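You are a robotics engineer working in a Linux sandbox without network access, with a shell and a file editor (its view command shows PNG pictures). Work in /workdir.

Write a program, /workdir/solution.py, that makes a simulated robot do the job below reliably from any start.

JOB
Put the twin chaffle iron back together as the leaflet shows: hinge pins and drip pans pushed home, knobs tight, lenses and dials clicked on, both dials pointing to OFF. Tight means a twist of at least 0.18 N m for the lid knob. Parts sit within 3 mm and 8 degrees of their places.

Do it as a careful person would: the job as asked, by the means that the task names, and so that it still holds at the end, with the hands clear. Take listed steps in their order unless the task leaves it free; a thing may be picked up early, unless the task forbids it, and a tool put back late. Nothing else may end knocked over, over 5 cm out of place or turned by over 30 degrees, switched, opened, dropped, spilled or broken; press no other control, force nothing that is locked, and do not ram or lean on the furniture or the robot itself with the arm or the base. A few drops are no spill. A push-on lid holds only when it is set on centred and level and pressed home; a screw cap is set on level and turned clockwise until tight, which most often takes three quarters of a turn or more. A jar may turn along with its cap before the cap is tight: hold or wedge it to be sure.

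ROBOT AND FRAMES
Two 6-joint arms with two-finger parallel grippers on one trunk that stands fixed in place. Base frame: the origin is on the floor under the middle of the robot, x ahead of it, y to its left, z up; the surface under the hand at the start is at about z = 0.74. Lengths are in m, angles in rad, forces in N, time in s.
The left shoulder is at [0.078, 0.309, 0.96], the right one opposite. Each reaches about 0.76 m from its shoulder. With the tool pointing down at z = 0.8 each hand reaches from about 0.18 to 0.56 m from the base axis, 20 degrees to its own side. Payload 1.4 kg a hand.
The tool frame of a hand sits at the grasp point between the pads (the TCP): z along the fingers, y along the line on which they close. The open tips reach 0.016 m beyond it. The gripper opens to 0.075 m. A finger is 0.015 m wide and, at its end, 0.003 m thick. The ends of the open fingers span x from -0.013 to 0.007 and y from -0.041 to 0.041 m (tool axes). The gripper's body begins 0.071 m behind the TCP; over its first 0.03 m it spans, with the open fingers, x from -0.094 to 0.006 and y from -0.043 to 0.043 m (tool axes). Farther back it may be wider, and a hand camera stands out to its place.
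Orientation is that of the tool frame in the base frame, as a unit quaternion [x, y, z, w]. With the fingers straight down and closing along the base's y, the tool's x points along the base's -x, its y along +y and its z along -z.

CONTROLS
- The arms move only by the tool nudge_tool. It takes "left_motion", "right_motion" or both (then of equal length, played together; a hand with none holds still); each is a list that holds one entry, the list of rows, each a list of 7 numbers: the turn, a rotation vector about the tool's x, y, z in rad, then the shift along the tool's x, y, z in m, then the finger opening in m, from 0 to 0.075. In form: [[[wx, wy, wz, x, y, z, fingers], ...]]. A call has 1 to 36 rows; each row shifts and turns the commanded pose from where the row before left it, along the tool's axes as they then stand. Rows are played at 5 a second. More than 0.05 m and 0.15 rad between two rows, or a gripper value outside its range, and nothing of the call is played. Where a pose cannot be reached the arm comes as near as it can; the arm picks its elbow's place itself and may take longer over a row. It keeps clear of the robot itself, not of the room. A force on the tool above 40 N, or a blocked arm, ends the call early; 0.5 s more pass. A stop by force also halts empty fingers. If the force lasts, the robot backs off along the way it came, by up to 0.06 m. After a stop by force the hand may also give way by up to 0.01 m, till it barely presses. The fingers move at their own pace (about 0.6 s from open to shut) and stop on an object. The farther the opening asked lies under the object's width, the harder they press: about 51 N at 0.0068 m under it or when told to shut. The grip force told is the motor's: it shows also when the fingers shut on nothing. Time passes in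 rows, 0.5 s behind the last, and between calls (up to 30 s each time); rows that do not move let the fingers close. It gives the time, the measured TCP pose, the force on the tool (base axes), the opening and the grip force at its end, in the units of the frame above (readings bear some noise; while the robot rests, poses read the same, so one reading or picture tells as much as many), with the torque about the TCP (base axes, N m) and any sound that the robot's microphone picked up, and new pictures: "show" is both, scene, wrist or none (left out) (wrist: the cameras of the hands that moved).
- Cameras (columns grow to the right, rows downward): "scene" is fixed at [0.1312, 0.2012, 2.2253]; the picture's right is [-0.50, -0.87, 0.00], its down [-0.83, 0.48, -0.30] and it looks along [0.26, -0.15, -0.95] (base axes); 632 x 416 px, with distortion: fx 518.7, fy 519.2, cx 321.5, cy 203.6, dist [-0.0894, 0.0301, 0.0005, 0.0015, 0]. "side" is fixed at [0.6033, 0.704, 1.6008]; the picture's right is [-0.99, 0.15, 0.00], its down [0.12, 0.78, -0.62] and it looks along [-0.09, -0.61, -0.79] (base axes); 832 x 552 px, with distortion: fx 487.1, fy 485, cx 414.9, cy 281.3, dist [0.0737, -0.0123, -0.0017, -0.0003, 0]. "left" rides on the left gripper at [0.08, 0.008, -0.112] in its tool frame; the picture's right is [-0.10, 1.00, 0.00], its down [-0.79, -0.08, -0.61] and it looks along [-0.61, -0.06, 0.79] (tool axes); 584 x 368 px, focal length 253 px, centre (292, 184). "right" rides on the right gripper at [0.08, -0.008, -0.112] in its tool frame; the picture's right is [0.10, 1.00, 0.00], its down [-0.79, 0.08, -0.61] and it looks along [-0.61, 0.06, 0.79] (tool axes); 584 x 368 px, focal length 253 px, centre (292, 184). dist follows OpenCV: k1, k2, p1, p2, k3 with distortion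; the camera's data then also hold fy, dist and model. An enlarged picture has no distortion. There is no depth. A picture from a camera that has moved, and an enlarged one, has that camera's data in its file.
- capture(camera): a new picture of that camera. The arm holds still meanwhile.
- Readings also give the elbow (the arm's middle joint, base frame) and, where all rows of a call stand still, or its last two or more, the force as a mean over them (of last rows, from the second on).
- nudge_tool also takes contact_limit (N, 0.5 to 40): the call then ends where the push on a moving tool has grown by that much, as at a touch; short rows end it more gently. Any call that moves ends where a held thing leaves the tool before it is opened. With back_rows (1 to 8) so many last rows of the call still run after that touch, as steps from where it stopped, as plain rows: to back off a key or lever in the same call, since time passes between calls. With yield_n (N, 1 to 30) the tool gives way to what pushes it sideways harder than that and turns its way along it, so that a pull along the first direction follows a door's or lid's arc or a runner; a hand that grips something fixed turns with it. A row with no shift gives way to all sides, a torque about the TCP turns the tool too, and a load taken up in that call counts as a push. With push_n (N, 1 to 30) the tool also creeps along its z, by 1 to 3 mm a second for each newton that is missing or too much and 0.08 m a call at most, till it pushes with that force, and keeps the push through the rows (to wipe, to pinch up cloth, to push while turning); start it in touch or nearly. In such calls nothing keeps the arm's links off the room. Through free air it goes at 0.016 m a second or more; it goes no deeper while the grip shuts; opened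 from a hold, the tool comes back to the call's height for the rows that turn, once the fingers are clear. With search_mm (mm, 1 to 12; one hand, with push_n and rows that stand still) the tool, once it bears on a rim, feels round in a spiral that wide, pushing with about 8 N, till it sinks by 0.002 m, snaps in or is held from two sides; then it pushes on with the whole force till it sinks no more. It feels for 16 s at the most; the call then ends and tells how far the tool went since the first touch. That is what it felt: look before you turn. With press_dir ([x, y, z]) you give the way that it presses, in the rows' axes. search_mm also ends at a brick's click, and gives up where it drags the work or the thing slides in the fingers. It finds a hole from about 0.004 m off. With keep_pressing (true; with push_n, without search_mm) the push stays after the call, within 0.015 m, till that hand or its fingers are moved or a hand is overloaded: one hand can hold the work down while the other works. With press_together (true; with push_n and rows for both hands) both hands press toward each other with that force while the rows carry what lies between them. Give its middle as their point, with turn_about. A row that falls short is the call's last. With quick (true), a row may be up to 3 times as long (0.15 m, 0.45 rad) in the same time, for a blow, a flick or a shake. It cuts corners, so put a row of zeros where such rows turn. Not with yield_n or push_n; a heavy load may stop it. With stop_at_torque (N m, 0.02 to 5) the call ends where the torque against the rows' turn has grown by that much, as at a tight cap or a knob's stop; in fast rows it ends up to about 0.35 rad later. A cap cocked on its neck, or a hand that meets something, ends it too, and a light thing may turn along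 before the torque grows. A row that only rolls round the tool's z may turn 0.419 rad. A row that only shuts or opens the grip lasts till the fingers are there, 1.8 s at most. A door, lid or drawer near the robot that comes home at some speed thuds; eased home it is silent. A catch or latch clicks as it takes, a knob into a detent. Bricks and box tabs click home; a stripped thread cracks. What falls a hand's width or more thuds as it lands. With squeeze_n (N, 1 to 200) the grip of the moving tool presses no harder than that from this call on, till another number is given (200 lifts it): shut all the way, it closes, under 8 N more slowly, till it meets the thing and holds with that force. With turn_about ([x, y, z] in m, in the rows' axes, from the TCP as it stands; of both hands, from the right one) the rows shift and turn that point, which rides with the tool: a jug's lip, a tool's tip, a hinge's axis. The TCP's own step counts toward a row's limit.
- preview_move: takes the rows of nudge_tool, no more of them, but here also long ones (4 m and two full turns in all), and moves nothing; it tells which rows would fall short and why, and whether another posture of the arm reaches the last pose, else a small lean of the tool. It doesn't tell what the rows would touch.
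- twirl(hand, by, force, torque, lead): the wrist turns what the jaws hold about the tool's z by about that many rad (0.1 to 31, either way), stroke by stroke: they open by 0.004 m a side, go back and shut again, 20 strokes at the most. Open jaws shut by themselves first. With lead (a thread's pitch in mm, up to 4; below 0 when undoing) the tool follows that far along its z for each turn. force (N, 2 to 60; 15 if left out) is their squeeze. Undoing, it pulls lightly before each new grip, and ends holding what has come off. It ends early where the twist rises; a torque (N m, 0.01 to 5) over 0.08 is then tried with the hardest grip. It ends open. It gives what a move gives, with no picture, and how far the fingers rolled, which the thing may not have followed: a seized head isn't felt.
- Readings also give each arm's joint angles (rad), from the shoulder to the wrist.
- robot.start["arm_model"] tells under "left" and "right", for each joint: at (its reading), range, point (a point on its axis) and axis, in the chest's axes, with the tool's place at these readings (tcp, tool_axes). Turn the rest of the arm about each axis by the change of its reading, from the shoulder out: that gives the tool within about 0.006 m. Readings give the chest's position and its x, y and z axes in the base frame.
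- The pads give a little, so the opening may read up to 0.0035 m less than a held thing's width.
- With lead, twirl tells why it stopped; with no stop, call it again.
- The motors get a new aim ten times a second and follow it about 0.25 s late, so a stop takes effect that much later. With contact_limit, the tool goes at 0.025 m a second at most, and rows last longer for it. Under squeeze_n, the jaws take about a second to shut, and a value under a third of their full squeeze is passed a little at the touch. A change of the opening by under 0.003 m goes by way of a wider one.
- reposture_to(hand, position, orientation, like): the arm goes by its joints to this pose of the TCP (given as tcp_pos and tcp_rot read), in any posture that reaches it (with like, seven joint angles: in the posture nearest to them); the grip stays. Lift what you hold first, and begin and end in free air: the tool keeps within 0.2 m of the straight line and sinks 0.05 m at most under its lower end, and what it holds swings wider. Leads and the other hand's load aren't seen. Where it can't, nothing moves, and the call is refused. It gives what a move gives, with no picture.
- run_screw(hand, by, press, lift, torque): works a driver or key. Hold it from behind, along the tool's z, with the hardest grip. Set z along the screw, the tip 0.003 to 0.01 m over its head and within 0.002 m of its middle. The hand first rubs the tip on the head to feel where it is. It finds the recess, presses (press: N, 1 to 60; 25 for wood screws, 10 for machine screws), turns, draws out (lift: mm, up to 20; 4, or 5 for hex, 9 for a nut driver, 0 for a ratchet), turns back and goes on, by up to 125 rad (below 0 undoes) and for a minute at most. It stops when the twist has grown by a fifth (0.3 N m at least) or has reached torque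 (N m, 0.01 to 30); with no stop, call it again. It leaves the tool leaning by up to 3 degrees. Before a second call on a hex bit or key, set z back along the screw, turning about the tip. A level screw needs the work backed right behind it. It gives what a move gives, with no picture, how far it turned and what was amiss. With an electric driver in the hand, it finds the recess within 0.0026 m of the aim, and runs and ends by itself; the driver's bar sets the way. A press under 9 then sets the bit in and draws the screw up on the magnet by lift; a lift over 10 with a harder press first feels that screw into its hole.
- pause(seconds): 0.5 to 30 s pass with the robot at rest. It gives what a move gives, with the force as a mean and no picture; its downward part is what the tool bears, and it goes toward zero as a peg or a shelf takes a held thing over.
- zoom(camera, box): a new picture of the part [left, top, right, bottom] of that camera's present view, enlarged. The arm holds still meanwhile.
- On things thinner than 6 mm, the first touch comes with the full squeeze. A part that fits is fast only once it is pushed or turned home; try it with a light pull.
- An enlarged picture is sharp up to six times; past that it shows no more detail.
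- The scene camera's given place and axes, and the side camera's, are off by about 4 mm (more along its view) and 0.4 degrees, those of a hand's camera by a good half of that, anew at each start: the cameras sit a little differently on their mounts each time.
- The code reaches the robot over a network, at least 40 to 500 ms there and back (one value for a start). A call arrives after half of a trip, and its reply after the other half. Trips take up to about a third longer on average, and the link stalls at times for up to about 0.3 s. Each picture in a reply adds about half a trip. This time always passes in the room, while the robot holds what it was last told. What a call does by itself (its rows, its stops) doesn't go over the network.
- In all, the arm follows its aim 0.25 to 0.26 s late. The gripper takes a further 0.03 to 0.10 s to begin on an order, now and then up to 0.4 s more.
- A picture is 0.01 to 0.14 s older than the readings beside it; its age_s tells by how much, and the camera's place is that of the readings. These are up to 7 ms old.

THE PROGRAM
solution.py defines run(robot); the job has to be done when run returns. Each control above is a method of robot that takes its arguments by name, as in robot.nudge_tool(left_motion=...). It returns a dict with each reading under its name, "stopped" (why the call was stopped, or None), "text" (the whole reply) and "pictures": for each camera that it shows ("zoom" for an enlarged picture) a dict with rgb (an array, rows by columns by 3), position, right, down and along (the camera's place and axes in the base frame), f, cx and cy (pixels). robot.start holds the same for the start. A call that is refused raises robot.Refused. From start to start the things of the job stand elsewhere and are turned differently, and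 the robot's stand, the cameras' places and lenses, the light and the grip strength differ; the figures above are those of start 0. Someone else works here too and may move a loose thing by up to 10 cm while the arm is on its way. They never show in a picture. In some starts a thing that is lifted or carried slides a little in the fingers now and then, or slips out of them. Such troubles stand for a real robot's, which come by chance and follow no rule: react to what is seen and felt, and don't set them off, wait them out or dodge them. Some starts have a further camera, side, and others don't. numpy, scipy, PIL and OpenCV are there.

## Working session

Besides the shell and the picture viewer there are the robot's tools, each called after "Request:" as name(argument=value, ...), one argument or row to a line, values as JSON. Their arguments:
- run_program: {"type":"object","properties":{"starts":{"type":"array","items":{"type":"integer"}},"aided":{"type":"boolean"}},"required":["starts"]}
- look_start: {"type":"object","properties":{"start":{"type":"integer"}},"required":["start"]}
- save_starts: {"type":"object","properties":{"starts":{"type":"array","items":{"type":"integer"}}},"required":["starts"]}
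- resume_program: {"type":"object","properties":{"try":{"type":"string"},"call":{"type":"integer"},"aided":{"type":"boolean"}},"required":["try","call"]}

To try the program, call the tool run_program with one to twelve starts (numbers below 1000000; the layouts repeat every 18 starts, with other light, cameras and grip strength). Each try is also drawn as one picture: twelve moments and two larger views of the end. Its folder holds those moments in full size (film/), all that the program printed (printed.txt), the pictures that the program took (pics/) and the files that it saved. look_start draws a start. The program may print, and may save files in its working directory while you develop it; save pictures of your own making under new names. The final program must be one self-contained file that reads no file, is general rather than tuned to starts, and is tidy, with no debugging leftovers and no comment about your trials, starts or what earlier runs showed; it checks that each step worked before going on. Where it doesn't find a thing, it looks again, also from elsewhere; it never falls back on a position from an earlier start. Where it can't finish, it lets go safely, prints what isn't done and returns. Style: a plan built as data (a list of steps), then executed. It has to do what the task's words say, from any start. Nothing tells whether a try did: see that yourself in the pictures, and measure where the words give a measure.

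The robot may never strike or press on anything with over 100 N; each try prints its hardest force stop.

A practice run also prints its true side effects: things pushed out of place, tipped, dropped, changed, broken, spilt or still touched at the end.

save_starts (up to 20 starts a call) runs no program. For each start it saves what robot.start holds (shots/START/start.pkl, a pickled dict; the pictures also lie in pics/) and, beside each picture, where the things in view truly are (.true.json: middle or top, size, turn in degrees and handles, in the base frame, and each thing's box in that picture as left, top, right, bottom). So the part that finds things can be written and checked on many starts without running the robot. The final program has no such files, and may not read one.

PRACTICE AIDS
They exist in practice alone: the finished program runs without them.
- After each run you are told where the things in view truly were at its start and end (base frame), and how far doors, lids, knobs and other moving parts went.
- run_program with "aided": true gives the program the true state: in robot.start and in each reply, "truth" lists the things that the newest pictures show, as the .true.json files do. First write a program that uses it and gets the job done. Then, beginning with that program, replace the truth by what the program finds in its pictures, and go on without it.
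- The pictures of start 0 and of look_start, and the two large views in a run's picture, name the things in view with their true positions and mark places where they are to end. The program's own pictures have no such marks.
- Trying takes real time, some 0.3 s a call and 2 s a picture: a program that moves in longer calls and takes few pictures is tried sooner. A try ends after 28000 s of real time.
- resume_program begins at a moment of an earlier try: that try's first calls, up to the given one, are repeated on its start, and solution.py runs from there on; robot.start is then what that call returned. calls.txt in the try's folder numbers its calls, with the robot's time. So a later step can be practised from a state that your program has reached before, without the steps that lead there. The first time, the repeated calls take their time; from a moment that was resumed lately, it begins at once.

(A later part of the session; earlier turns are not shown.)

```bash
cd /workdir; cat src/j_planner.py src/k_skills.py src/l_job.py
```

```text
# ---------------------------------------------------------------- choosing hands, grips and stopovers

PLAY = 6 * MM


@dataclass
class Move:
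    """One carry: a hand takes a thing by one of its grips to the stopover or, with none, to its seat."""
    cost: float
    hand: Hand
    thing: Thing
    grip: int
    stopover: np.ndarray = None


def seatings(step):
    """Poses in the base's frame at which a part may be let go, each with a cost."""
    rolls = {0: 0, 60: 1, -60: 1, 30: 4, -30: 4, 15: 4, -15: 4, 45: 4, -45: 4} if step.kind is PIN else {0: 0}
    shorts = (0, 8, 16, 22) if step.finish == "shove" else (0,)
    return [(shift(-step.way * short * MM) @ step.seat @ shift(0, 0, 8 * MM) @ turn(0, roll * DEG) @ shift(0, 0, -8 * MM),
             cost + short / 8) for roll, cost in rolls.items() for short in shorts]


def touches(point, way, depth):
    """Poses at which the shut fingertips, reaching this deep below a point, touch it when they come along the way.

    A pose costs more the higher up on the fingers the touch is.
    """
    family = grips((point / MM - (0, 0, depth / MM), 0, ANY, 0, 0))
    z, least, most, thick = np.array(FINGER)[::-1].T
    cuts = np.linspace(16, -30, 24)
    outline = np.vstack([np.c_[np.interp(cuts, z, x), side * np.interp(cuts, z, y), cuts]
                         for x, y in ((least, 0 * thick + 3), (most, thick)) for side in (1, -1)]) * MM
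    points = apply(family.poses, outline) - point
    ahead = np.where(points[..., 2] < depth, points @ way, -1)
    family.poses[:, :3, 3] -= np.outer(ahead.max(1), way)
    family.costs += (ahead.max(1) - np.where(points[..., 2] < 0, ahead, -1).max(1)) / (2 * MM)
    return family


class Planner:
    def __init__(self, world, hands):
        self.world, self.hands = world, hands

    @staticmethod
    def reach_costs(hand, tools):
        room = np.minimum(hand.calibration.room(tools), hand.calibration.room(backed(tools, 0.02)) + 0.03)
        return np.where(room > 0.02, (0.14 / np.maximum(room, 0.02)) ** 2, np.inf)

    def costs(self, hand, tools, openings, solids, costs=0.0):
        """The cost of each tool pose for being near a joint's end or a thing; infinite if it cannot be taken."""
        costs = costs + self.reach_costs(hand, tools)
        for opening in np.unique(openings):
            pick = np.flatnonzero(np.isfinite(costs) & (openings == opening))
            gaps = self.world.gaps(tools[pick], hand_balls(min(opening, WIDE)), solids, 5 * MM) / MM
            costs[pick] += np.where(gaps > -1.5, np.interp(gaps, (-1.5, 0.3, 1, 2, 5), (60, 8, 2.5, 1, 0)), np.inf)
        return costs

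    def take_costs(self, hand, thing, pose, costs=0.0):
        grips = thing.kind.grips
        return self.costs(hand, pose @ grips.poses, grips.widths + 2 * PLAY, self.world.solids(thing), costs + grips.costs)

    def seat_costs(self, hand, thing, step, seats, grips, widths):
        """Costs of putting a thing on each of these seats with the grip of the same rank, over the whole way in."""
        base, solids = self.world.base.pose, self.world.solids(thing)
        entries = step.seat[:3, 3] - step.way * (step.entry + 4) * MM
        starts = seats.copy()
        starts[:, :3, 3] += np.outer((entries - seats[:, :3, 3]) @ step.way, step.way)
        costs = 0.5 * self.costs(hand, base @ starts @ grips, widths, solids)
        if step.finish == "screw":
            costs += self.reach_costs(hand, base @ seats @ turn(2, -40 * DEG) @ grips)
        return self.costs(hand, base @ seats @ grips, widths + PLAY, solids, costs)

    def best_seat_costs(self, hand, thing, step):
        """For each grip of a thing, the cost of its best way into the seat."""
        grips = thing.kind.grips
        costs = np.min([cost + self.seat_costs(hand, thing, step, np.tile(seat, (len(grips.poses), 1, 1)), grips.poses, grips.widths)
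                        for seat, cost in seatings(step)], axis=0)
        return costs if thing.kind.repeat else np.tile(costs.reshape(len(ANY), -1).min(0), len(ANY))

    def best_seat(self, hand, step):
        """The best seat for the part as the hand now holds it, or None."""
        yaws = [0] if step.kind.repeat else np.arange(0, 360, 5) * DEG
        seats, costs = map(np.array, zip(*[(seat @ turn(2, yaw), cost) for seat, cost in seatings(step) for yaw in yaws]))
        costs = costs + self.seat_costs(hand, hand.load, step, seats, inverse(hand.held), np.full(len(seats), hand.width))
        return seats[costs.argmin()] if np.isfinite(costs.min()) else None

    def best_push(self, thing, point, way, distance, depth):
        """The hand and its first pose for pushing a thing at this point by this distance along the way, with the cost."""
        family, best = touches(point, way, depth), []
        for hand in self.hands:
            costs = family.costs
            for along in (-8 * MM, distance / 2, distance + 3 * MM):
                costs = self.costs(hand, shift(along * way) @ family.poses, family.widths, self.world.solids(thing), costs)
            best.append((costs.min(), hand, family.poses[costs.argmin()]))
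        return min(best, key=lambda choice: choice[0])

    def stopovers(self, thing):
        """Poses on the table where the thing would stand well clear of the edge and of all else."""
        x, y, yaw = mesh(np.arange(0.2, 0.66, 0.02), np.arange(-0.6, 0.61, 0.025), np.arange(0, 360, 20) * DEG).T
        poses = flat_pose(x, y, TABLE, yaw)[::1 if thing.kind.repeat else 18]
        corners = thing.kind.shape.hull[:, :2]
        corners = np.vstack([corners[ConvexHull(corners).vertices], [0, 0]])
        free = np.zeros((500, 800), np.uint8)
        cv2.fillConvexPoly(free, ((self.world.top + (0, 0.8)) / (2 * MM))[:, ::-1].astype(np.int32), 1)
        for shape, pose in self.world.solids(thing):
            cv2.fillConvexPoly(free, cv2.convexHull(((apply(pose, shape.hull)[:, 1::-1] + (0.8, 0)) / (2 * MM)).astype(np.int32)), 0)
        room = cv2.distanceTransform(free, cv2.DIST_L2, 3) * 2 * MM
        outline = np.vstack([corners, 0.5 * (corners + np.roll(corners, 1, 0)), 0.5 * corners])
        cells = ((apply(poses, np.c_[outline, np.zeros(len(outline))])[..., :2] + (0, 0.8)) / (2 * MM)).astype(int)
        poses = poses[room[cells[..., 0], cells[..., 1]].min(1) > 0.014]
        return poses[np.random.default_rng(0).permutation(len(poses))[:700]]

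    def via_stopover(self, thing, takes, gives):
        """The best first carry to a stopover, given each hand's costs for taking and for seating by each grip."""
        poses, grips = self.stopovers(thing), thing.kind.grips

        def quick(table):
            """For each stopover, the cost by reach alone."""
            best = np.full(len(poses), np.inf)
            for hand, costs in table.items():
                few = np.flatnonzero(np.isfinite(costs))
                few = few[::len(few) // 45 + 1]
                if len(few):
                    best = np.minimum(best, (costs[few] + self.reach_costs(hand, poses[:, None] @ grips.poses[few])).min(1))
            return best

        way = 6 * np.linalg.norm(poses[:, :3, 3] - thing.pose[:3, 3], axis=1)
        bounds, moves = quick(takes) + np.minimum(quick(gives), 50 + 50 * poses[:, 0, 3]) + way, []
        for i in np.argsort(bounds)[:40]:
            if np.isinf(bounds[i]) or sum(move.cost < 50 for move in moves) > 8:
                break
            onward = min(self.take_costs(hand, thing, poses[i], costs).min() for hand, costs in gives.items())
            for hand, costs in takes.items():
                costs = self.take_costs(hand, thing, poses[i], costs - grips.costs)
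                moves.append(Move(8 + costs.min() + min(onward, 50 + 50 * poses[i, 0, 3]) + way[i], hand, thing, costs.argmin(), poses[i]))
        return moves

    def best_move(self, step, things):
        """The next carry that brings one of the things toward the step's seat, or None if none can be gripped."""
        seat, moves, tables = (self.world.base.pose @ step.seat)[:3, 3], [], {}
        for thing in things:
            takes = {hand: self.take_costs(hand, thing, thing.pose) for hand in self.hands}
            gives = tables[things[0]][1] if tables else {hand: self.best_seat_costs(hand, thing, step) for hand in self.hands}
            tables[thing] = takes, gives
            way = 10 * np.linalg.norm(thing.pose[:3, 3] - seat)
            moves += [Move((takes[hand] + gives[hand]).min() + way, hand, thing, (takes[hand] + gives[hand]).argmin())
                      for hand in self.hands]
        if min(move.cost for move in moves) > 16:
            for thing in things:
                for move in self.via_stopover(thing, *tables[thing]):
                    move.cost += 10 * np.linalg.norm(move.stopover[:3, 3] - seat)
                    moves.append(move)
        best = min(moves, key=lambda move: move.cost)
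        return best if np.isfinite(best.cost) else None


# ---------------------------------------------------------------- skills

class Skills:
    """What one hand can do with the parts and the base."""

    def __init__(self, robot):
        self.world = World(robot)
        self.hands = [Hand(robot, name, self.world) for name in ("left", "right")]
        self.planner = Planner(self.world, self.hands)

    def use(self, hand):
        for other in self.hands:
            if other is not hand:
                other.park()

    def close_views(self, hand, points):
        view = hand.look()
        return [view, hand.zoom(view, points)]

    def sight(self, hand, thing, shift_mm):
        """Measures a thing that stands on the table."""
        views = self.close_views(hand, apply(thing.pose, 1.3 * thing.kind.shape.hull))
        fit = hand.see(thing, views, (shift_mm, shift_mm, 0.1), (0.05, 0.05, shift_mm * MM / DEG / thing.kind.shape.radius))
        shows = hand.shows(views[0], thing, fit.pose)
        note("sight", thing, views, fit, shows)
        if fit.seen < 0.25:
            raise Setback(f"the {thing.kind.name} is not where it was")
        thing.pose = level((pointing(views[1:], fit.pose) if thing.kind is DIAL else None) if False else fit.pose)
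        return fit.pose

    def pick(self, hand, thing, grip):
        grip, width = thing.kind.grips.poses[grip], thing.kind.grips.widths[grip]
        hand.travel(backed(thing.pose @ grip, 0.06), width + 2 * PLAY)
        pose = self.sight(hand, thing, 3)
        hand.glide(backed(pose @ grip, 0.022))
        pose = self.sight(hand, thing, 0.8)
        hand.settle(pose @ grip, 1.5 * MM)
        hand.grip(0)
        if not -4.5 * MM < hand.width - width < 2 * MM:
            hand.grip(width + 2 * PLAY)
            raise Setback(f"the fingers did not close on the {thing.kind.name}")
        views = self.close_views(hand, apply(thing.pose, 1.3 * thing.kind.shape.hull))
        hand.hold(thing, pose)
        self.check_load(hand, views, (0.6, 1.5, 0.6), (1, 0.7, 1.5))
        hand.lag.unsettle(3)
        hand.glide(raised(hand.pose, 0.015))

    def let_go(self, hand):
        hand.grip(hand.width + PLAY + 2 * MM)
        hand.load = None
        hand.lag.unsettle(3)
        hand.glide(backed(hand.pose, 0.03), 0.006)

    def check_load(self, hand, views, shift_mm=(0.3, 0.3, 0.3), turn_deg=(0.7, 1.5, 0.7)):
        """Measures the part in the fingers anew."""
        fit = hand.see_load(views, shift_mm, turn_deg)
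        note("load", hand.load, views, fit, None)
        if fit.seen < 0.25:
            raise Setback(f"the {hand.load.kind.name} has moved in the fingers")
        hand.hold(hand.load, fit.pose)

    def press(self, hand, poses, force, at):
        """Takes the held part along these poses, pressing a point of it with this force."""
        return hand.follow([pose @ inverse(hand.held) for pose in poses], np.r_[force, 0, 0, 0], apply(hand.held, at))

    def set_down(self, hand, pose):
        hand.travel(raised(pose, 0.025) @ inverse(hand.held))
        self.check_load(hand, self.close_views(hand, apply(hand.load.pose, 1.3 * hand.load.kind.shape.hull)))
        hand.settle(raised(pose, 0.005) @ inverse(hand.held), 2 * MM)
        self.press(hand, line(hand.load.pose, pose, 4), -UP, np.zeros(3))
        hand.load.pose = level(hand.load.pose)
        self.let_go(hand)

    def sight_seat(self, hand, step):
        """Measures the base and the held part in the same pictures; gives the base's pose."""
        base, key = self.world.base, np.array(step.key) * MM
        around_key = np.vstack([around(0.03, z, 8) + key for z in (0, 0.01)])
        views = self.close_views(hand, np.vstack([apply(hand.load.pose, np.vstack([around_key, hand.load.kind.shape.hull])),
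                                                  apply(base.pose @ step.seat, around_key)]))
        fit = hand.see(base, views, (2, 2, 0.1), (0.05, 0.05, 0.7))
        note("base", base, views, fit, None)
        if fit.seen < 0.25:
            raise Setback("the base is not where it was")
        self.world.move_base(level(fit.pose))
        self.check_load(hand, views)
        return fit.pose

    def insert(self, hand, step):
        """Lines the held part up before its seat and takes it in by short pecks, each a little aside if the last one stuck."""
        seat, key = self.planner.best_seat(hand, step), np.array(step.key) * MM
        if seat is None:
            raise Setback(f"the {step} cannot be put in from this grip")
        clear = (step.entry + 3) * MM - (step.seat[:3, 3] - seat[:3, 3]) @ step.way
        across = np.cross(step.way, (1, 0, 0) if step.way[2] else UP)
        axes = np.array([np.cross(step.way, across), across, -step.way])

        def place(offset):
            return base @ shift(offset @ axes) @ seat

        def found():
            return axes @ (apply(inverse(base) @ hand.load.pose, key) - apply(seat, key))

        def move(goal, force=0.0):
            start = np.r_[goal[:2], found()[2]]
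            poses = [place(start), *hand.steps(place(start), place(goal), 0.004)]
            note("text", self.press(hand, poses, force * base[:3, :3] @ step.way, key))
            note("peck", goal, force, "found", found(), "exerted", hand.exerted(apply(hand.held, key))[:3] / 1e3)
            return found()

        base, hover = self.world.base.pose, np.array([0, 0, clear])
        hand.travel(raised(place(hover), 0.025) @ inverse(hand.held))
        base = self.sight_seat(hand, step)
        hand.settle(place(hover) @ inverse(hand.held), 2 * MM)
        base = self.sight_seat(hand, step)
        now, misses, bias, aside, stride = found(), 0, np.zeros(2), np.zeros(2), 8 * MM
        while now[2] > step.slack * MM:
            goal = np.r_[aside + bias, max(now[2] - stride, step.slack * MM - 4.5 * MM)]
            now, stride = move(goal), 12 * MM
            bias = np.clip(bias + 0.5 * (aside - now[:2]), -2 * MM, 2 * MM)
            if now[2] > max(goal[2] + 3.5 * MM, step.slack * MM):
                before, now = now, move(np.r_[now[:2], now[2] - MM], step.force)
                if now[2] > max(before[2] - 2.5 * MM, step.slack * MM):
                    misses, stride = misses + 1, 8 * MM
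                    if misses > 12:
                        raise Setback(f"the {step} does not go in")
                    aside = 0.7 * MM * math.sqrt(misses - 1) * np.array([math.cos(2.4 * misses), math.sin(2.4 * misses)])
                    now = move(np.r_[aside + bias, min(before[2] + 4 * MM, clear + MM)])
                    if misses % 3 == 0:
                        base = self.sight_seat(hand, step)
        if step.finish == "centre":
            for _ in range(4):
                if np.linalg.norm(now[:2]) < 0.8 * MM:
                    break
                move(np.r_[bias, 3 * MM])
                now = move(np.r_[bias, -1.5 * MM])
                bias -= 0.5 * now[:2]
        thing = hand.load
        getattr(self, step.finish)(hand, step, place(np.r_[now[:2], 0]))
        thing.step = step
        thing.pose = self.world.base.pose @ step.seat @ turn(2, 0 if step.kind.repeat else yaw_of(seat))
        self.inspect(hand, thing)

    def inspect(self, hand, thing):
        step = thing.step
        views = self.close_views(hand, apply(thing.pose, 1.3 * thing.kind.shape.hull))
        base = hand.see(self.world.base, views, (2, 2, 0.1), (0.05, 0.05, 0.7)).pose
        self.world.move_base(level(base))
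        seat = inverse(self.world.base.pose) @ thing.pose
        cover = spread((1.5, 1.5, 1.5), (2, 2, 2))
        fit = fit_pose(views, thing.kind.shape, base @ seat, cover, [hand.solid, *self.world.solids(thing)])
        note("seated", thing, views, fit, None)
        note("offset", twist_between(seat, inverse(base) @ fit.pose))

    def rest(self, hand, step, seat):
        self.let_go(hand)

    centre = rest

    def click(self, hand, step, seat):
        way, key = self.world.base.pose[:3, :3] @ step.way, np.array(step.key) * MM
        for force in (3, 6, 9, 12, 16, 20) if step.way[2] else (3, 5, 7, 9):
            sounds = self.press(hand, [seat] * 3, force * way, key)
            note("click", force, (apply(hand.load.pose, key) - apply(seat, key)) @ self.world.base.pose[:3, :3], "click" in sounds)
            if "click" in sounds:
                break
        self.press(hand, [hand.load.pose] * 2, np.zeros(3), key)
        self.let_go(hand)

    shove = click

    def screw(self, hand, step, seat):
        knob, held = hand.load, hand.held
        yaws = np.arange(-80, 81, 5) * DEG
        tools = seat @ turn(2, yaws) @ inverse(held)
        free = self.planner.costs(hand, tools, np.full(len(yaws), hand.width + PLAY), self.world.solids(knob)) < 8
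        low = high = len(yaws) // 2
        while low > 0 and free[low - 1]:
            low -= 1
        while high < len(yaws) - 1 and free[high + 1]:
            high += 1
        note("stroke", yaws[low] / DEG, yaws[high] / DEG)
        first, width, at = len(yaws) // 2, hand.width, held[:3, 3]
        for stroke in range(12):
            hand.grip(0, squeeze_n=12)
            for a in range(first, low, -4):
                hand.follow(tools[max(a - 4, low):a][::-1], np.r_[0, 0, -1.5, 0, 0, 0], at)
                e = hand.exerted(at)
                note("turn", stroke, round(yaws[max(a - 4, low)] / DEG), twist_between(tools[max(a - 4, low)] @ held, hand.pose @ held), e[:3] / 1e3, e[3:] / 10, np.array(hand.reply[hand.name + "_moment"]) / 10, hand.width)
            if e[5] < -0.25:
                break
            hand.grip(width + PLAY + 2 * MM)
            hand.follow(tools[low:high + 1:2])
            hand.settle(tools[high], 1.5 * MM)
            first = high
        self.let_go(hand)
        hand.grip(hand.opening, squeeze_n=200)


# ---------------------------------------------------------------- the job

class Job(Skills):
    def prepare(self):
        for hand in self.hands:
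            hand.fall_in_step(solve_joints(hand.side, hand.rest))
        self.world.chart()
        for hand in self.hands:
            self.use(hand)
            hand.get_bearings()

    def execute(self, step):
        for _ in range(4):
            move = self.planner.best_move(step, self.world.loose(step.kind))
            note("move", step, move)
            self.use(move.hand)
            self.pick(move.hand, move.thing, move.grip)
            if move.stopover is None:
                return self.insert(move.hand, step)
            self.set_down(move.hand, move.stopover)
```

```bash
cd /workdir; cat src/h_world.py src/g_find.py; cat dev/o.py; ls runs | tail -8; ls runs/023_start2 runs/023_start2/film runs/023_start2/o; cat runs/023_start2/log.txt | cut -c1-220 | tail -45
```

```text
# ---------------------------------------------------------------- what lies where

@dataclass(eq=False)
class Thing:
    """The base or a part. Once it has a step, it has been put on the base and moves with it."""
    kind: Kind
    pose: np.ndarray
    step: object = None

    @property
    def solid(self):
        return self.kind.shape, self.pose


def level(pose, height=TABLE):
    return flat_pose(pose[0, 3], pose[1, 3], height, yaw_of(pose))


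def zoom_box(view, pixels, most):
    """The least box of the picture's own shape that holds the pixels, enlarging by so much at most."""
    half = view.size / 2 * np.clip((np.ptp(pixels, axis=0) / view.size).max(), 1 / most, 1)
    middle = np.clip((pixels.min(0) + pixels.max(0)) / 2, half, view.size - half)
    return [int(round(v)) for v in (*(middle - half), *(middle + half))]


class World:
    """The table and the things on it, as the scene camera and the hands have seen them."""
    SOUGHT = (TEAL, YELLOW, LOWER, UPPER, RING, PAN, KNOB, DIAL, LENS, PIN)

    def __init__(self, robot):
        self.robot, self.things, self.fixed = robot, [], []
        self.base = self.eye = self.map = self.top = None

    def solids(self, *but):
        return self.fixed + [thing.solid for thing in self.things if thing not in but]

    def loose(self, kind):
        return [thing for thing in self.things if thing.kind is kind and thing.step is None]

    def move_base(self, pose):
        change = pose @ inverse(self.base.pose)
        for thing in self.things:
            if thing is self.base or thing.step:
                thing.pose = change @ thing.pose

    def gaps(self, poses, balls, solids, far=0.03):
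        """For each pose, the least gap between the balls that ride with it and the table or these solids."""
        points = apply(poses, balls[:, :3]).reshape(-1, 3)
        radii = np.tile(balls[:, 3], len(poses))
        gaps = np.minimum(points[:, 2] - TABLE - radii, far)
        for shape, pose in solids:
            corners = apply(pose, shape.hull)
            outside = np.maximum(corners.min(0) - points, points - corners.max(0)).max(1)
            near = np.flatnonzero(outside - radii < gaps)
            gaps[near] = np.minimum(gaps[near], shape.distance(apply(inverse(pose), points[near])) - radii[near])
        return gaps.reshape(len(poses), len(balls)).min(1, initial=far)

    def overview(self):
        """Enlarged scene pictures that cover the arms' reach at about 1 mm a pixel."""
        wide = View(self.robot.capture(camera="scene")["pictures"]["scene"], self.eye)
        places = mesh(np.arange(0.13, 0.9, 0.02), np.arange(-0.74, 0.75, 0.02), [TABLE])
        pixels, depth = wide.project(places[np.hypot(places[:, 0], np.abs(places[:, 1]) - 0.3) < 0.9])
        pixels, times = pixels[wide.inside(pixels)], np.clip(np.median(depth) / wide.focal / MM, 1, 6)
        size, boxes = 0.92 * wide.size / times, []
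        rows = np.linspace(pixels[:, 1].min(), pixels[:, 1].max(), math.ceil(np.ptp(pixels[:, 1]) / size[1]) + 1)
        for top, bottom in zip(rows, rows[1:]):
            strip = pixels[(pixels[:, 1] >= top) & (pixels[:, 1] <= bottom), 0]
            columns = np.linspace(strip.min(), strip.max(), math.ceil(np.ptp(strip) / size[0]) + 1)
            boxes += [zoom_box(wide, np.array([[left, top], [right, bottom]]), times) for left, right in zip(columns, columns[1:])]
        return [View(self.robot.zoom(camera="scene", box=box)["pictures"]["zoom"], wide.pose) for box in boxes]

    def colours_on_table(self, view):
        """The colours of a view from above, with all ruled out but the table top; notes its outline and the leaflet."""
        middle = view.project(mesh(np.linspace(0.3, 0.7, 60), np.linspace(-0.45, 0.45, 120), [TABLE]))[0].astype(int)
        colours = Colours(view, np.median(Colours.features(view.rgb[None, middle[:, 1], middle[:, 0]])[0], 0))
        self.top = colours.largest("table")
        if len(self.top) < 3:
            raise Setback("the table is not in view")
        colours.rule_out(255 - self.table_mask(view))
        paper = colours.largest("white")
        if len(paper) and np.ptp(paper[:, 1]) > 0.2:
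            left, right = (paper[np.argmax(paper @ (-1, 0.5 * side))] for side in (1, -1))
            self.fixed = [(leaflet_shape(np.linalg.norm(left - right) / MM),
                           flat_pose(*(left + right) / 2, TABLE, math.atan2(right[0] - left[0], left[1] - right[1])))]
        colours.rule_out(view.covered(self.fixed, 4))
        return colours

    def table_mask(self, view):
        places = view.on_plane(mesh(*(np.arange(2, n, 4) for n in view.size)), TABLE)
        faces = ConvexHull(self.top).equations
        inside = ((places[:, :2] @ faces[:, :2].T + faces[:, 2]).max(1) < 0).reshape((view.size + 1) // 4).T
        return cv2.resize(inside.astype(np.uint8) * 255, tuple(view.size), interpolation=cv2.INTER_NEAREST)

    def find(self, kind, colours, others, doubt=0.0):
        """The pose of the likeliest thing of this kind that stands on the table in a view, or None."""
        view = colours.view
        for _ in range(3):
            pose, score = colours.best_place(kind, TABLE)
            if score < 0.45:
                break
            cover = spread((3, 3, 0.1), (0.05, 0.05, 0.3 / max(kind.shape.radius, 0.05))) + doubt
            fits = [fit_pose([view], kind.shape, pose @ turn(2, flip), cover, others) for flip in (0, math.pi)[:1 + (kind is BASE)]]
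            fit = max(fits, key=lambda fit: fit.seen)
            pose = pointing([view], fit.pose) if kind is DIAL else fit.pose
            colours.rule_out(view.covered([(kind.shape, fit.pose)], 3))
            if pose is not None and fit.seen * score > 0.2:
                return level(pose)
        return None

    def chart(self):
        """The first look: takes the scene camera's height from the base's size, finds the parts and maps the table."""
        views = self.overview()
        view = TableMap(views).view
        rough = self.find(BASE, self.colours_on_table(view), [])
        if rough is None:
            raise Setback("the base is not in view")
        seen = fit_pose(views, BASE.shape, rough, spread((4, 4, 8), (0.01, 0.01, 0.5))).pose
        self.eye = shift(0, 0, TABLE - seen[2, 3]) @ views[0].pose
        for view in views:
            view.pose = self.eye
        self.map = TableMap(views)
        self.survey(self.map.view)
        view = self.map.view
        self.map.learn((self.table_mask(view) & ~view.covered(self.solids(), 3)).T > 0)

    def survey(self, view=None):
        """Finds the base and all loose parts anew."""
        view = view or TableMap(self.overview()).view
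        colours = self.colours_on_table(view)
        placed = [thing for thing in self.things if thing.step]
        pose = self.find(BASE, colours, [])
        if pose is None:
            raise Setback("the base is not in view")
        self.base = self.base or Thing(BASE, pose)
        self.things = [self.base, *placed]
        self.move_base(pose)
        colours.rule_out(view.covered(self.solids(), 3))
        for kind in self.SOUGHT:
            for _ in range(self.missing(kind)):
                pose = self.find(kind, colours, self.solids())
                if pose is not None:
                    self.things.append(Thing(kind, pose))

    def missing(self, kind):
        return sum(step.kind is kind for step in PLAN) - sum(thing.kind is kind for thing in self.things)


# ---------------------------------------------------------------- finding things by colour and outline

class Colours:
    """For each pixel of a view, the odds that it shows each paint, judged against the table's colour."""
    PAINTS = {"table": ((0, 0, -0.25), (0.045, 0.055, 0.4)), "black": ((-0.11, -0.19, -1.2), (0.1, 0.11, 0.38)),
              "steel": ((-0.115, -0.175, -0.25), (0.05, 0.06, 0.35)), "white": ((-0.1, -0.115, 0.27), (0.05, 0.06, 0.22)),
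              "copper": ((0.43, 0.5, -0.7), (0.17, 0.17, 0.45)), "amber": ((0.6, 1.1, -0.6), (0.2, 0.35, 0.45)),
              "teal": ((-0.95, -0.15, -0.5), (0.3, 0.12, 0.4)), "yellow": ((0.1, 1.0, -0.3), (0.11, 0.35, 0.4))}
    LOOKS_LIKE = {"black": ("steel", 0.75), "white": ("steel", 0.75), "steel": ("white", 0.9), "amber": ("copper", 0.7),
                  "copper": ("amber", 0.7)}

    def __init__(self, view, reference):
        self.view = view
        small = self.features(cv2.resize(view.rgb, tuple(view.size // 2), interpolation=cv2.INTER_AREA)) - reference
        odds = {name: np.exp(-0.5 * (((small - np.float32(mean)) / np.float32(sd)) ** 2).sum(2)) * float(0.01 / np.prod(sd)) ** 0.3
                for name, (mean, sd) in self.PAINTS.items()}
        total = sum(odds.values()) + 0.002
        odds.update({name: odds[name] + share * odds[other] for name, (other, share) in self.LOOKS_LIKE.items()})
        self.odds = {name: (value / total).astype(np.float32) for name, value in odds.items()}

    @staticmethod
    def features(rgb):
        mix = np.array([[1, -1, 0], [0, 1, -1], [1 / 3, 1 / 3, 1 / 3]], np.float32)
        return cv2.transform(np.log(rgb.astype(np.float32) + 4), mix)

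    def rule_out(self, mask):
        """Nothing more is to be found in these pixels, and a thing may lie next to them."""
        mask = cv2.resize(mask, tuple(self.view.size // 2), interpolation=cv2.INTER_NEAREST) > 0
        for name, odds in self.odds.items():
            odds[mask] = 0.7 if name == "table" else 0.0

    def at(self, colour, points):
        pixels = (self.view.project(points)[0] / 2 - 0.25).astype(np.float32)
        return cv2.remap(self.odds[colour], pixels, None, cv2.INTER_LINEAR)

    def rate(self, shape, poses):
        """How well a shape's spots and its surroundings agree with the picture, at each of the poses."""
        odds = {colour: self.at(colour, apply(poses, points)) for colour, points in shape.spots.items()}
        return (0.3 + 0.7 * odds.pop("table").mean(1)) * np.hstack(list(odds.values())).mean(1)

    def best_place(self, kind, height):
        """The upright pose at this height where the kind's spots agree best, and how well."""
        random = np.random.default_rng(0)
        colour, spots = next(iter(kind.shape.spots.items()))
        seeds = np.argwhere(cv2.blur(self.odds[colour], (3, 3)) > 0.5)[:, ::-1]
        if not len(seeds):
            return np.eye(4), 0.0
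        seeds = self.view.on_plane(seeds[random.integers(len(seeds), size=9000)] * 2 + 0.5, height + spots[0, 2])
        yaws = random.uniform(-math.pi, math.pi, len(seeds))
        draws = np.c_[seeds[:, :2] - apply(turn(2, yaws), spots[:1])[:, 0, :2], yaws]
        scatter = np.r_[[max(3 * MM, 0.08 * kind.shape.radius)] * 2, 10 * DEG]
        for keep in (240, 120, 60, 30, 15, 8, 1):
            scores = self.rate(kind.shape, flat_pose(draws[:, 0], draws[:, 1], height, draws[:, 2]))
            best, scatter = draws[np.argsort(-scores)[:keep]], 0.8 * scatter
            draws = np.vstack([best, np.resize(best, (1500, 3)) + scatter * random.normal(size=(1500, 3))])
        return flat_pose(best[0, 0], best[0, 1], height, best[0, 2]), scores.max()

    def largest(self, colour):
        """The outline, on the table, of the largest patch of this paint."""
        mask = cv2.morphologyEx((cv2.blur(self.odds[colour], (3, 3)) > 0.5).astype(np.uint8), cv2.MORPH_OPEN, np.ones((3, 3)))
        outlines = cv2.findContours(mask, cv2.RETR_EXTERNAL, cv2.CHAIN_APPROX_SIMPLE)[0]
        if not outlines:
            return np.zeros((0, 2))
        return self.view.on_plane(cv2.convexHull(max(outlines, key=cv2.contourArea))[:, 0] * 2 + 0.5, TABLE)[:, :2]


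def pointing(views, pose):
    """A dial's pose turned so that its y axis runs along the red pointer; None if that does not show."""
    angles = np.arange(0, 360, 2) * DEG
    strokes = apply(pose @ turn(2, angles), mesh([0], np.linspace(5, 12, 8), [17.7]) * MM)
    redness = 0
    for view in views:
        pixels = view.project(strokes)[0]
        if view.inside(pixels).all():
            red = Colours.features(cv2.remap(view.rgb, pixels.astype(np.float32), None, cv2.INTER_LINEAR))[..., 0].mean(1)
            redness = redness + red - np.median(red)
    if np.max(redness) < 0.07:
        return None
    weight = np.maximum(redness - 0.5 * redness.max(), 0) * (np.abs(wrap(angles - angles[redness.argmax()])) < 30 * DEG)
    return pose @ turn(2, np.angle(weight @ np.exp(1j * angles)))
import sys,cv2,numpy as np,glob
d=sorted(glob.glob('/workdir/runs/'+sys.argv[1]+'*'))[0]; ims=[]
half='z' in sys.argv[2:]
for n in sys.argv[2:]:
    if n=='z': continue
    i=cv2.imread(f'{d}/o/{int(n):03d}.jpg'); i=i[:,i.shape[1]//2:].copy() if half else i
    cv2.putText(i,n,(5,20),0,0.6,(0,255,255),1); ims.append(i)
if half:
    if len(ims)%2: ims.append(ims[0]*0)
    ims=[np.hstack(ims[k:k+2]) for k in range(0,len(ims),2)]
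cv2.imwrite('/tmp/a.png',np.vstack(ims))
016_start2
017_start2
018_start2
019_start2
020_start2
021_start2
022_start2
023_start2
runs/023_start2:
calls.txt
film
film.png
log.txt
o
pics
printed.txt
solution.py

runs/023_start2/film:
00_477s.png
01_507s.png
02_535s.png
03_565s.png
04_596s.png
05_633s.png
06_669s.png
07_706s.png
08_748s.png
09_790s.png
10_834s.png
11_856s.png

runs/023_start2/o:
001.jpg
002.jpg
003.jpg
004.jpg
005.jpg
006.jpg
push left 1.0229191354076792 [0.7, -0.12, -0.71]
 seated #1 hinge pin seen=0.72 n=180 shows=None d [  0.1   1.2  -0.9  -1.6 -10.6   0.1] sd [0.5 0.2 0.2]
before pin in base [-90.1  90.   63.2] base [518.6 -79.4 740.1] [[0.523, -0.08, 0.781], [0.618, 0.004, 0.811], [0.608, -0.167, 0.811]]
0 [-3.4  0.9  2.5] [2.3, -0.1, 0.9]
 seated #2 hinge pin seen=0.68 n=112 shows=None d [ -0.3  -1.8  -1.3  -1.6 -10.    0.1] sd [0.7 0.2 0.2]
at pin in base [-87.1  89.8  63.2] base [519.5 -79.5 739.6] [[0.523, -0.08, 0.781], [0.618, 0.002, 0.811], [0.608, -0.167, 0.811]]
3 [-1.2  0.5  2.1] [0.3, 2.7, 3.3]
 seated #3 hinge pin seen=0.69 n=104 shows=None d [ -0.3  -2.2  -1.1  -1.8 -10.9   0.1] sd [0.7 0.2 0.2]
at pin in base [-86.7  89.8  63.3] base [518.8 -80.1 739.7] [[0.523, -0.08, 0.781], [0.618, 0.001, 0.811], [0.608, -0.167, 0.811]]
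6 [3.7 0.2 2.9] [-1.0, 5.4, 3.4]
 seated #4 hinge pin seen=0.79 n=76 shows=None d [-0.6 -6.5 -1.  -1.2 -9.7  0.4] sd [0.8 0.2 0.2]
at pin in base [-82.4  89.8  63.4] base [518.8 -80.5 739.8] [[0.523, -0.08, 0.781], [0.618, -0.003, 0.811], [0.608, -0.167, 0.811]]
10 [5.4 0.1 3.8] [-1.3, 10.0, 2.7]
 seated #5 hinge pin seen=0.80 n=76 shows=None d [-0.6 -6.5 -0.6 -1.1 -9.5  0.5] sd [0.8 0.2 0.2]
at pin in base [-82.3  89.8  63.4] base [518.6 -81.2 740.2] [[0.523, -0.08, 0.781], [0.618, -0.003, 0.811], [0.608, -0.167, 0.811]]
14 [ 6.9 -0.8  3.6] [-2.5, 14.7, 2.5]
 seated #6 hinge pin seen=0.79 n=76 shows=None d [-0.6 -6.6 -0.6 -1.  -9.6  0.5] sd [0.8 0.2 0.2]
at pin in base [-82.3  89.8  63.5] base [518.  -81.6 740.1] [[0.523, -0.08, 0.781], [0.618, -0.003, 0.811], [0.608, -0.167, 0.811]]
   TEXT stops so far: 1
   TEXT stopped in row 7 (left hand): the arm was blocked (hand on something outside); the commanded pose is now the measured one
    press l t=856 n=3 err [-2.6 -0.2  1.2  1.6 -0.2  0.2] lag [0. 0. 0. 0. 0. 0.] F [-2.  3. -0.] w=0.2 stopped in row 7 (left hand): the arm was blocked (hand on something outside); the commanded pose is now the measure
```

View /workdir/runs/023_start2/film.png

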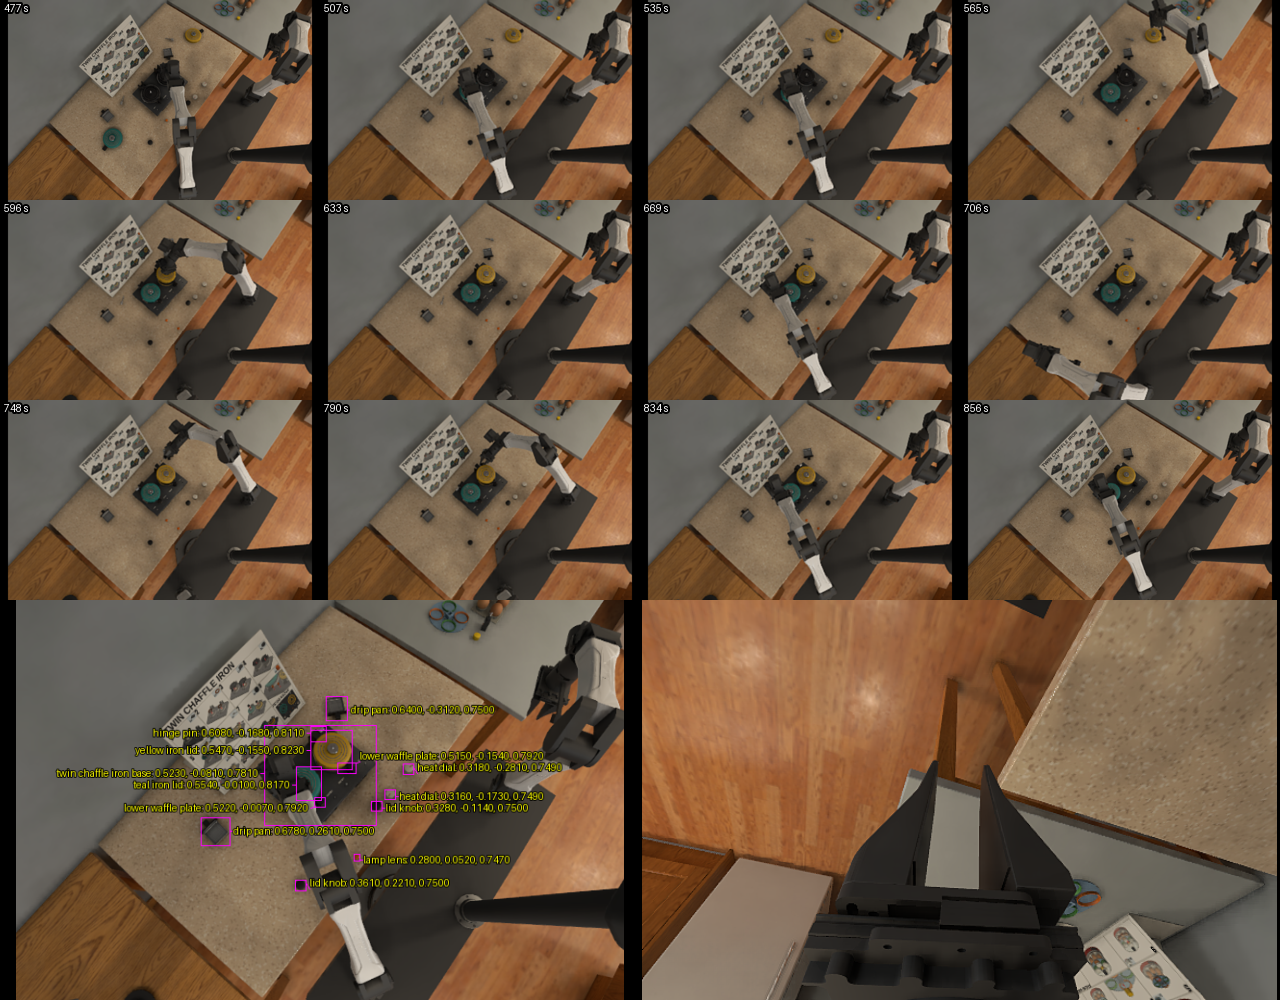

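```bash
cd /workdir; for r in 021 022 023; do echo == $r; grep -i -E "lid|upper|pin" runs/${r}_start2/printed.txt | cut -c1-200 | tail -12; done; tail -50 runs/022_start2/log.txt | cut -c1-200; ls runs/022_start2/o
```

```text
== 021
== 022
== 023
MOVE t=535 yellow lid (right) ('right', np.float64(4.3), [0.589, -0.543], 'grip', 265, 'tilt', 30, False)
  peck [ 0.   0.  20.6] 0.0 found [ 0.4 -0.2 23.9] exerted [-7.1 -0.9 -2.9]
  peck [-0.2  0.1 11.9] 0.0 found [-0.5 -0.3 14.3] exerted [-1.9 -0.2 -1.2]
  peck [0.1 0.3 2.3] 0.0 found [1.9 0.3 5.9] exerted [-8.6 -1.8 -3. ]
  peck [1.9 0.3 4.9] 2.5 found [ 1.5  4.6 -0.6] exerted [ 2.  -0.2 -0.9]
  peck [-0.9  0.1  3. ] 0.0 found [0.7 0.5 4.7] exerted [ 1.6 -0.4 -0.5]
  peck [-0.9  0.1 -1.5] 0.0 found [0.2 0.5 0.2] exerted [-3.3 -0.8 -1.4]
 seated #16 yellow lid seen=0.66 n=1497 shows=None d [-0.   0.3 -1.  -0.2  0.3 -1. ] sd [0.  0.1 0.1]
  offset [-0.4 -0.2 -0.2 -0.1 -0.3 -1. ]
STATE s8 call=309 t=612 cpu=24
MOVE t=612 hinge pin (left) ('left', np.float64(7.3), [0.661, 0.129], 'grip', 43, 'tilt', 40, False)
  peck [ 0.  0. 22.] 0.0 found [ 2.7  0.8 26.3] exerted [11.7 -6.7  1.9]
  peck [ 2.7  0.8 25.3] 3 found [ 0.3  0.1 13.5] exerted [-2.3 -1.   0.9]
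  peck [-1.3 -0.4  1.5] 0.0 found [-0.2 -0.7  4.8] exerted [ 5.4 -3.9  0.9]
  click 3 [ 7.6 -1.3  0.6] False
  click 5 [11.4 -1.9  2. ] False
  click 7 [14.6 -2.7  1.4] False
  click 9 [16.3 -2.9  1.2] False
 seated #24 hinge pin seen=0.42 n=212 shows=None d [ 1.7  2.8 -2.2  2.4  6.7 -6.5] sd [0.8 0.2 0.5]
  offset [-2.7  1.5 -1.2 -6.7  2.2 -6.5]
STATE s9 call=346 t=694 cpu=35
MOVE t=694 hinge pin (right) ('right', np.float64(9.8), [0.705, -0.413], 'grip', 13, 'tilt', 50, False)
    look right located=False innov [0. 0. 0. 0. 0. 0.]
  peck [ 0.   0.  37.9] 0.0 found [ 1.   1.3 41.8] exerted [ 2.1 -0.4 -0. ]
  peck [ 1.   1.3 40.8] 3 found [ 0.9  0.3 40.5] exerted [ 9.7 -0.7  0.2]
  peck [-0.5 -0.7 45.8] 0.0 found [ 0.6 -1.1 44. ] exerted [-7.2  2.2 -0.1]
  peck [-0.5 -0.7 36. ] 0.0 found [ 3.9 -0.7 39.1] exerted [-4.4  1.6  0.4]
  peck [-2.  -0.3 27.1] 0.0 found [ 4.3 -0.5 31.6] exerted [-6.1  2.7  0.7]
  peck [ 4.3 -0.5 30.6] 3 found [ 4.9 -1.5 22.2] exerted [ 5.  -1.6  1.4]
  peck [-2.  -0.  10.2] 0.0 found [ 3.  -0.4 14.1] exerted [-6.2  2.5  0.6]
  peck [ 3.  -0.4 13.1] 3 found [ 3.9 -1.1  9.9] exerted [3.6 1.1 1.1]
  peck [-2.   0.2  0.5] 0.0 found [ 3.7 -0.2  7.9] exerted [-2.6  2.4  0.2]
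  peck [ 3.7 -0.2  6.9] 3 found [ 4.3 -0.7  6.2] exerted [ 1.8  1.8 -0.6]
  peck [-1.9 -0.5 11.9] 0.0 found [ 3.9 -0.6 12.7] exerted [ 1.2 -0.7  1.4]
  peck [-1.9 -0.5  4.7] 0.0 found [ 3.5 -0.1  9.6] exerted [ 8.9 -1.9  1.3]
  peck [ 3.5 -0.1  8.6] 3 found [ 4.2 -1.1  6.4] exerted [ 7.3 -0.1  0.1]
  peck [-1.9 -0.8  0.5] 0.0 found [4. 0. 8.] exerted [0.9 1.1 0.6]
  peck [4. 0. 7.] 3 found [ 4.3 -0.8  5.3] exerted [ 5.1  0.6 -0.3]
  peck [-1.9 -1.1  0.5] 0.0 found [ 3.6 -0.   7.5] exerted [-1.8  1.9  0.7]
  peck [ 3.6 -0.   6.5] 3 found [ 4.4 -0.5  5.4] exerted [-1.1  2.6 -0.4]
  peck [-1.4  0.  11.5] 0.0 found [ 3.9 -0.5 12. ] exerted [-0.6 -0.1  1. ]
  peck [-1.4  0.   4. ] 0.0 found [-0.5 -0.7  6.9] exerted [4.  0.1 0.1]
  peck [-0.8  0.8  0.5] 0.0 found [-0.8 -0.3  3.6] exerted [ 5.3 -0.1 -0.4]
  click 3 [-2.1 -0.8 -0.2] False
  click 5 [-4.  -1.7  0.3] False
  click 7 [-5.9 -2.1  0.7] False
  click 9 [-7.  -2.6  1.2] False
 seated #34 hinge pin seen=0.75 n=208 shows=None d [ 0.9 -0.9 -1.2  2.7 -7.  -0.7] sd [0.2 0.6 0.2]
  offset [ 0.9  0.9 -0.5  7.   3.1 -0.7]
STATE s10 call=402 t=804 cpu=49
001.jpg
002.jpg
003.jpg
004.jpg
005.jpg
006.jpg
007.jpg
008.jpg
009.jpg
010.jpg
011.jpg
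012.jpg
013.jpg
014.jpg
015.jpg
016.jpg
017.jpg
018.jpg
019.jpg
020.jpg
021.jpg
022.jpg
023.jpg
024.jpg
025.jpg
026.jpg
027.jpg
028.jpg
029.jpg
030.jpg
031.jpg
032.jpg
033.jpg
034.jpg
```

```bash
cd /workdir; ls; ls start0/pics; ls dev; ls shots | head -30; tail -30 runs/023_start2/calls.txt | cut -c1-160
```

```text
dev
pics
runs
shots
solution.py
src
start0
000_left.json
000_left.png
000_right.json
000_right.png
000_scene.json
000_scene.png
000_side.json
000_side.png
b.sh
cfg.json
common.py
cu.py
dims.pkl
dims1.py
dims2.py
e1.py
e10.py
e11.py
e2.py
e3.py
e4.py
e5.py
e6.py
e7.py
e8.py
e9.py
f1.py
f2.py
f3.py
fing.py
fing2.py
fit0.py
fl.py
fr.py
go.sh
hooks.py
k.py
k2.py
k3.py
k4.py
kin.py
lay.py
lib0.py
loc0.py
m.sh
meas.py
o.py
p1.py
p2.py
r1.py
sh0.py
t.py
tools.py
v.py
v2.py
0
1
10
11
12
13
14
15
16
17
2
3
4
5
6
7
8
9
401 802.2 s capture
402 802.8 s zoom
403 811.4 s nudge_tool
404 818.7 s nudge_tool
405 826.6 s nudge_tool
406 834.3 s nudge_tool
407 835.1 s nudge_tool
408 835.1 s capture
409 837.8 s nudge_tool
410 839.0 s nudge_tool
411 840.1 s nudge_tool
412 840.2 s capture
413 840.5 s zoom
414 843.5 s nudge_tool
415 844.9 s nudge_tool
416 844.9 s capture
417 845.3 s zoom
418 847.0 s nudge_tool
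419 847.0 s capture
420 847.3 s zoom
421 849.0 s nudge_tool
422 849.0 s capture
423 849.3 s zoom
424 851.0 s nudge_tool
425 851.0 s capture
426 851.4 s zoom
427 853.0 s nudge_tool
428 853.1 s capture
429 853.4 s zoom
430 856.1 s nudge_tool
```

```bash
cd /workdir; python3 dev/o.py 023 1 4 6; cat runs/023_start2/printed.txt | cut -c1-300 | tail -30
```

```text
Traceback (most recent call last):
  File "solution.py", line 1994, in run
    hand.follow([home] * 3, np.r_[f * way, 0, 0, 0], TIPS)
    ~~~~~~~~~~~^^^^^^^^^^^^^^^^^^^^^^^^^^^^^^^^^^^^^^^^^^^
  File "solution.py", line 1944, in follow
    return _follow(self, poses, wrench, *a, **k)
  File "solution.py", line 864, in follow
    sounds = self.play(aims + aims[-1:], **options)
  File "solution.py", line 832, in play
    raise Setback(f"the {self.name} arm was stopped: {self.reply['stopped'] or 'out of reach'}")
<run_path>.Setback: the left arm was stopped: stopped in row 7 (left hand): the arm was blocked (hand on something outside); the commanded pose is now the measured one
```

View /tmp/a.png

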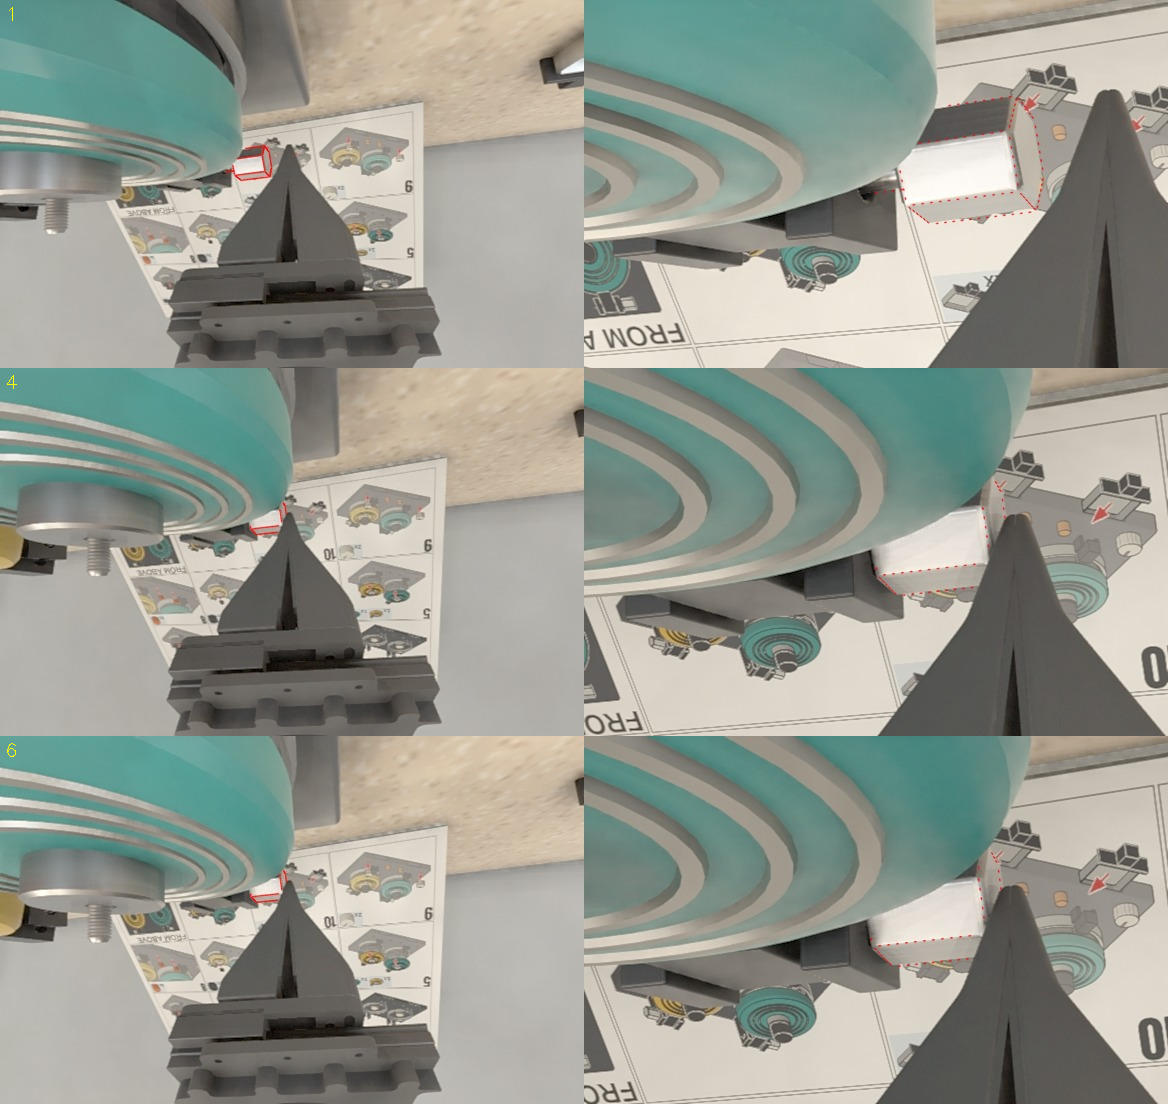

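```bash
cd /workdir; python3 dev/o.py 022 30 32 34; ls runs/022_start2/film
```

```text
00_0s.png
01_37s.png
02_84s.png
03_110s.png
04_141s.png
05_181s.png
06_257s.png
07_322s.png
08_404s.png
09_515s.png
10_715s.png
11_820s.png
```

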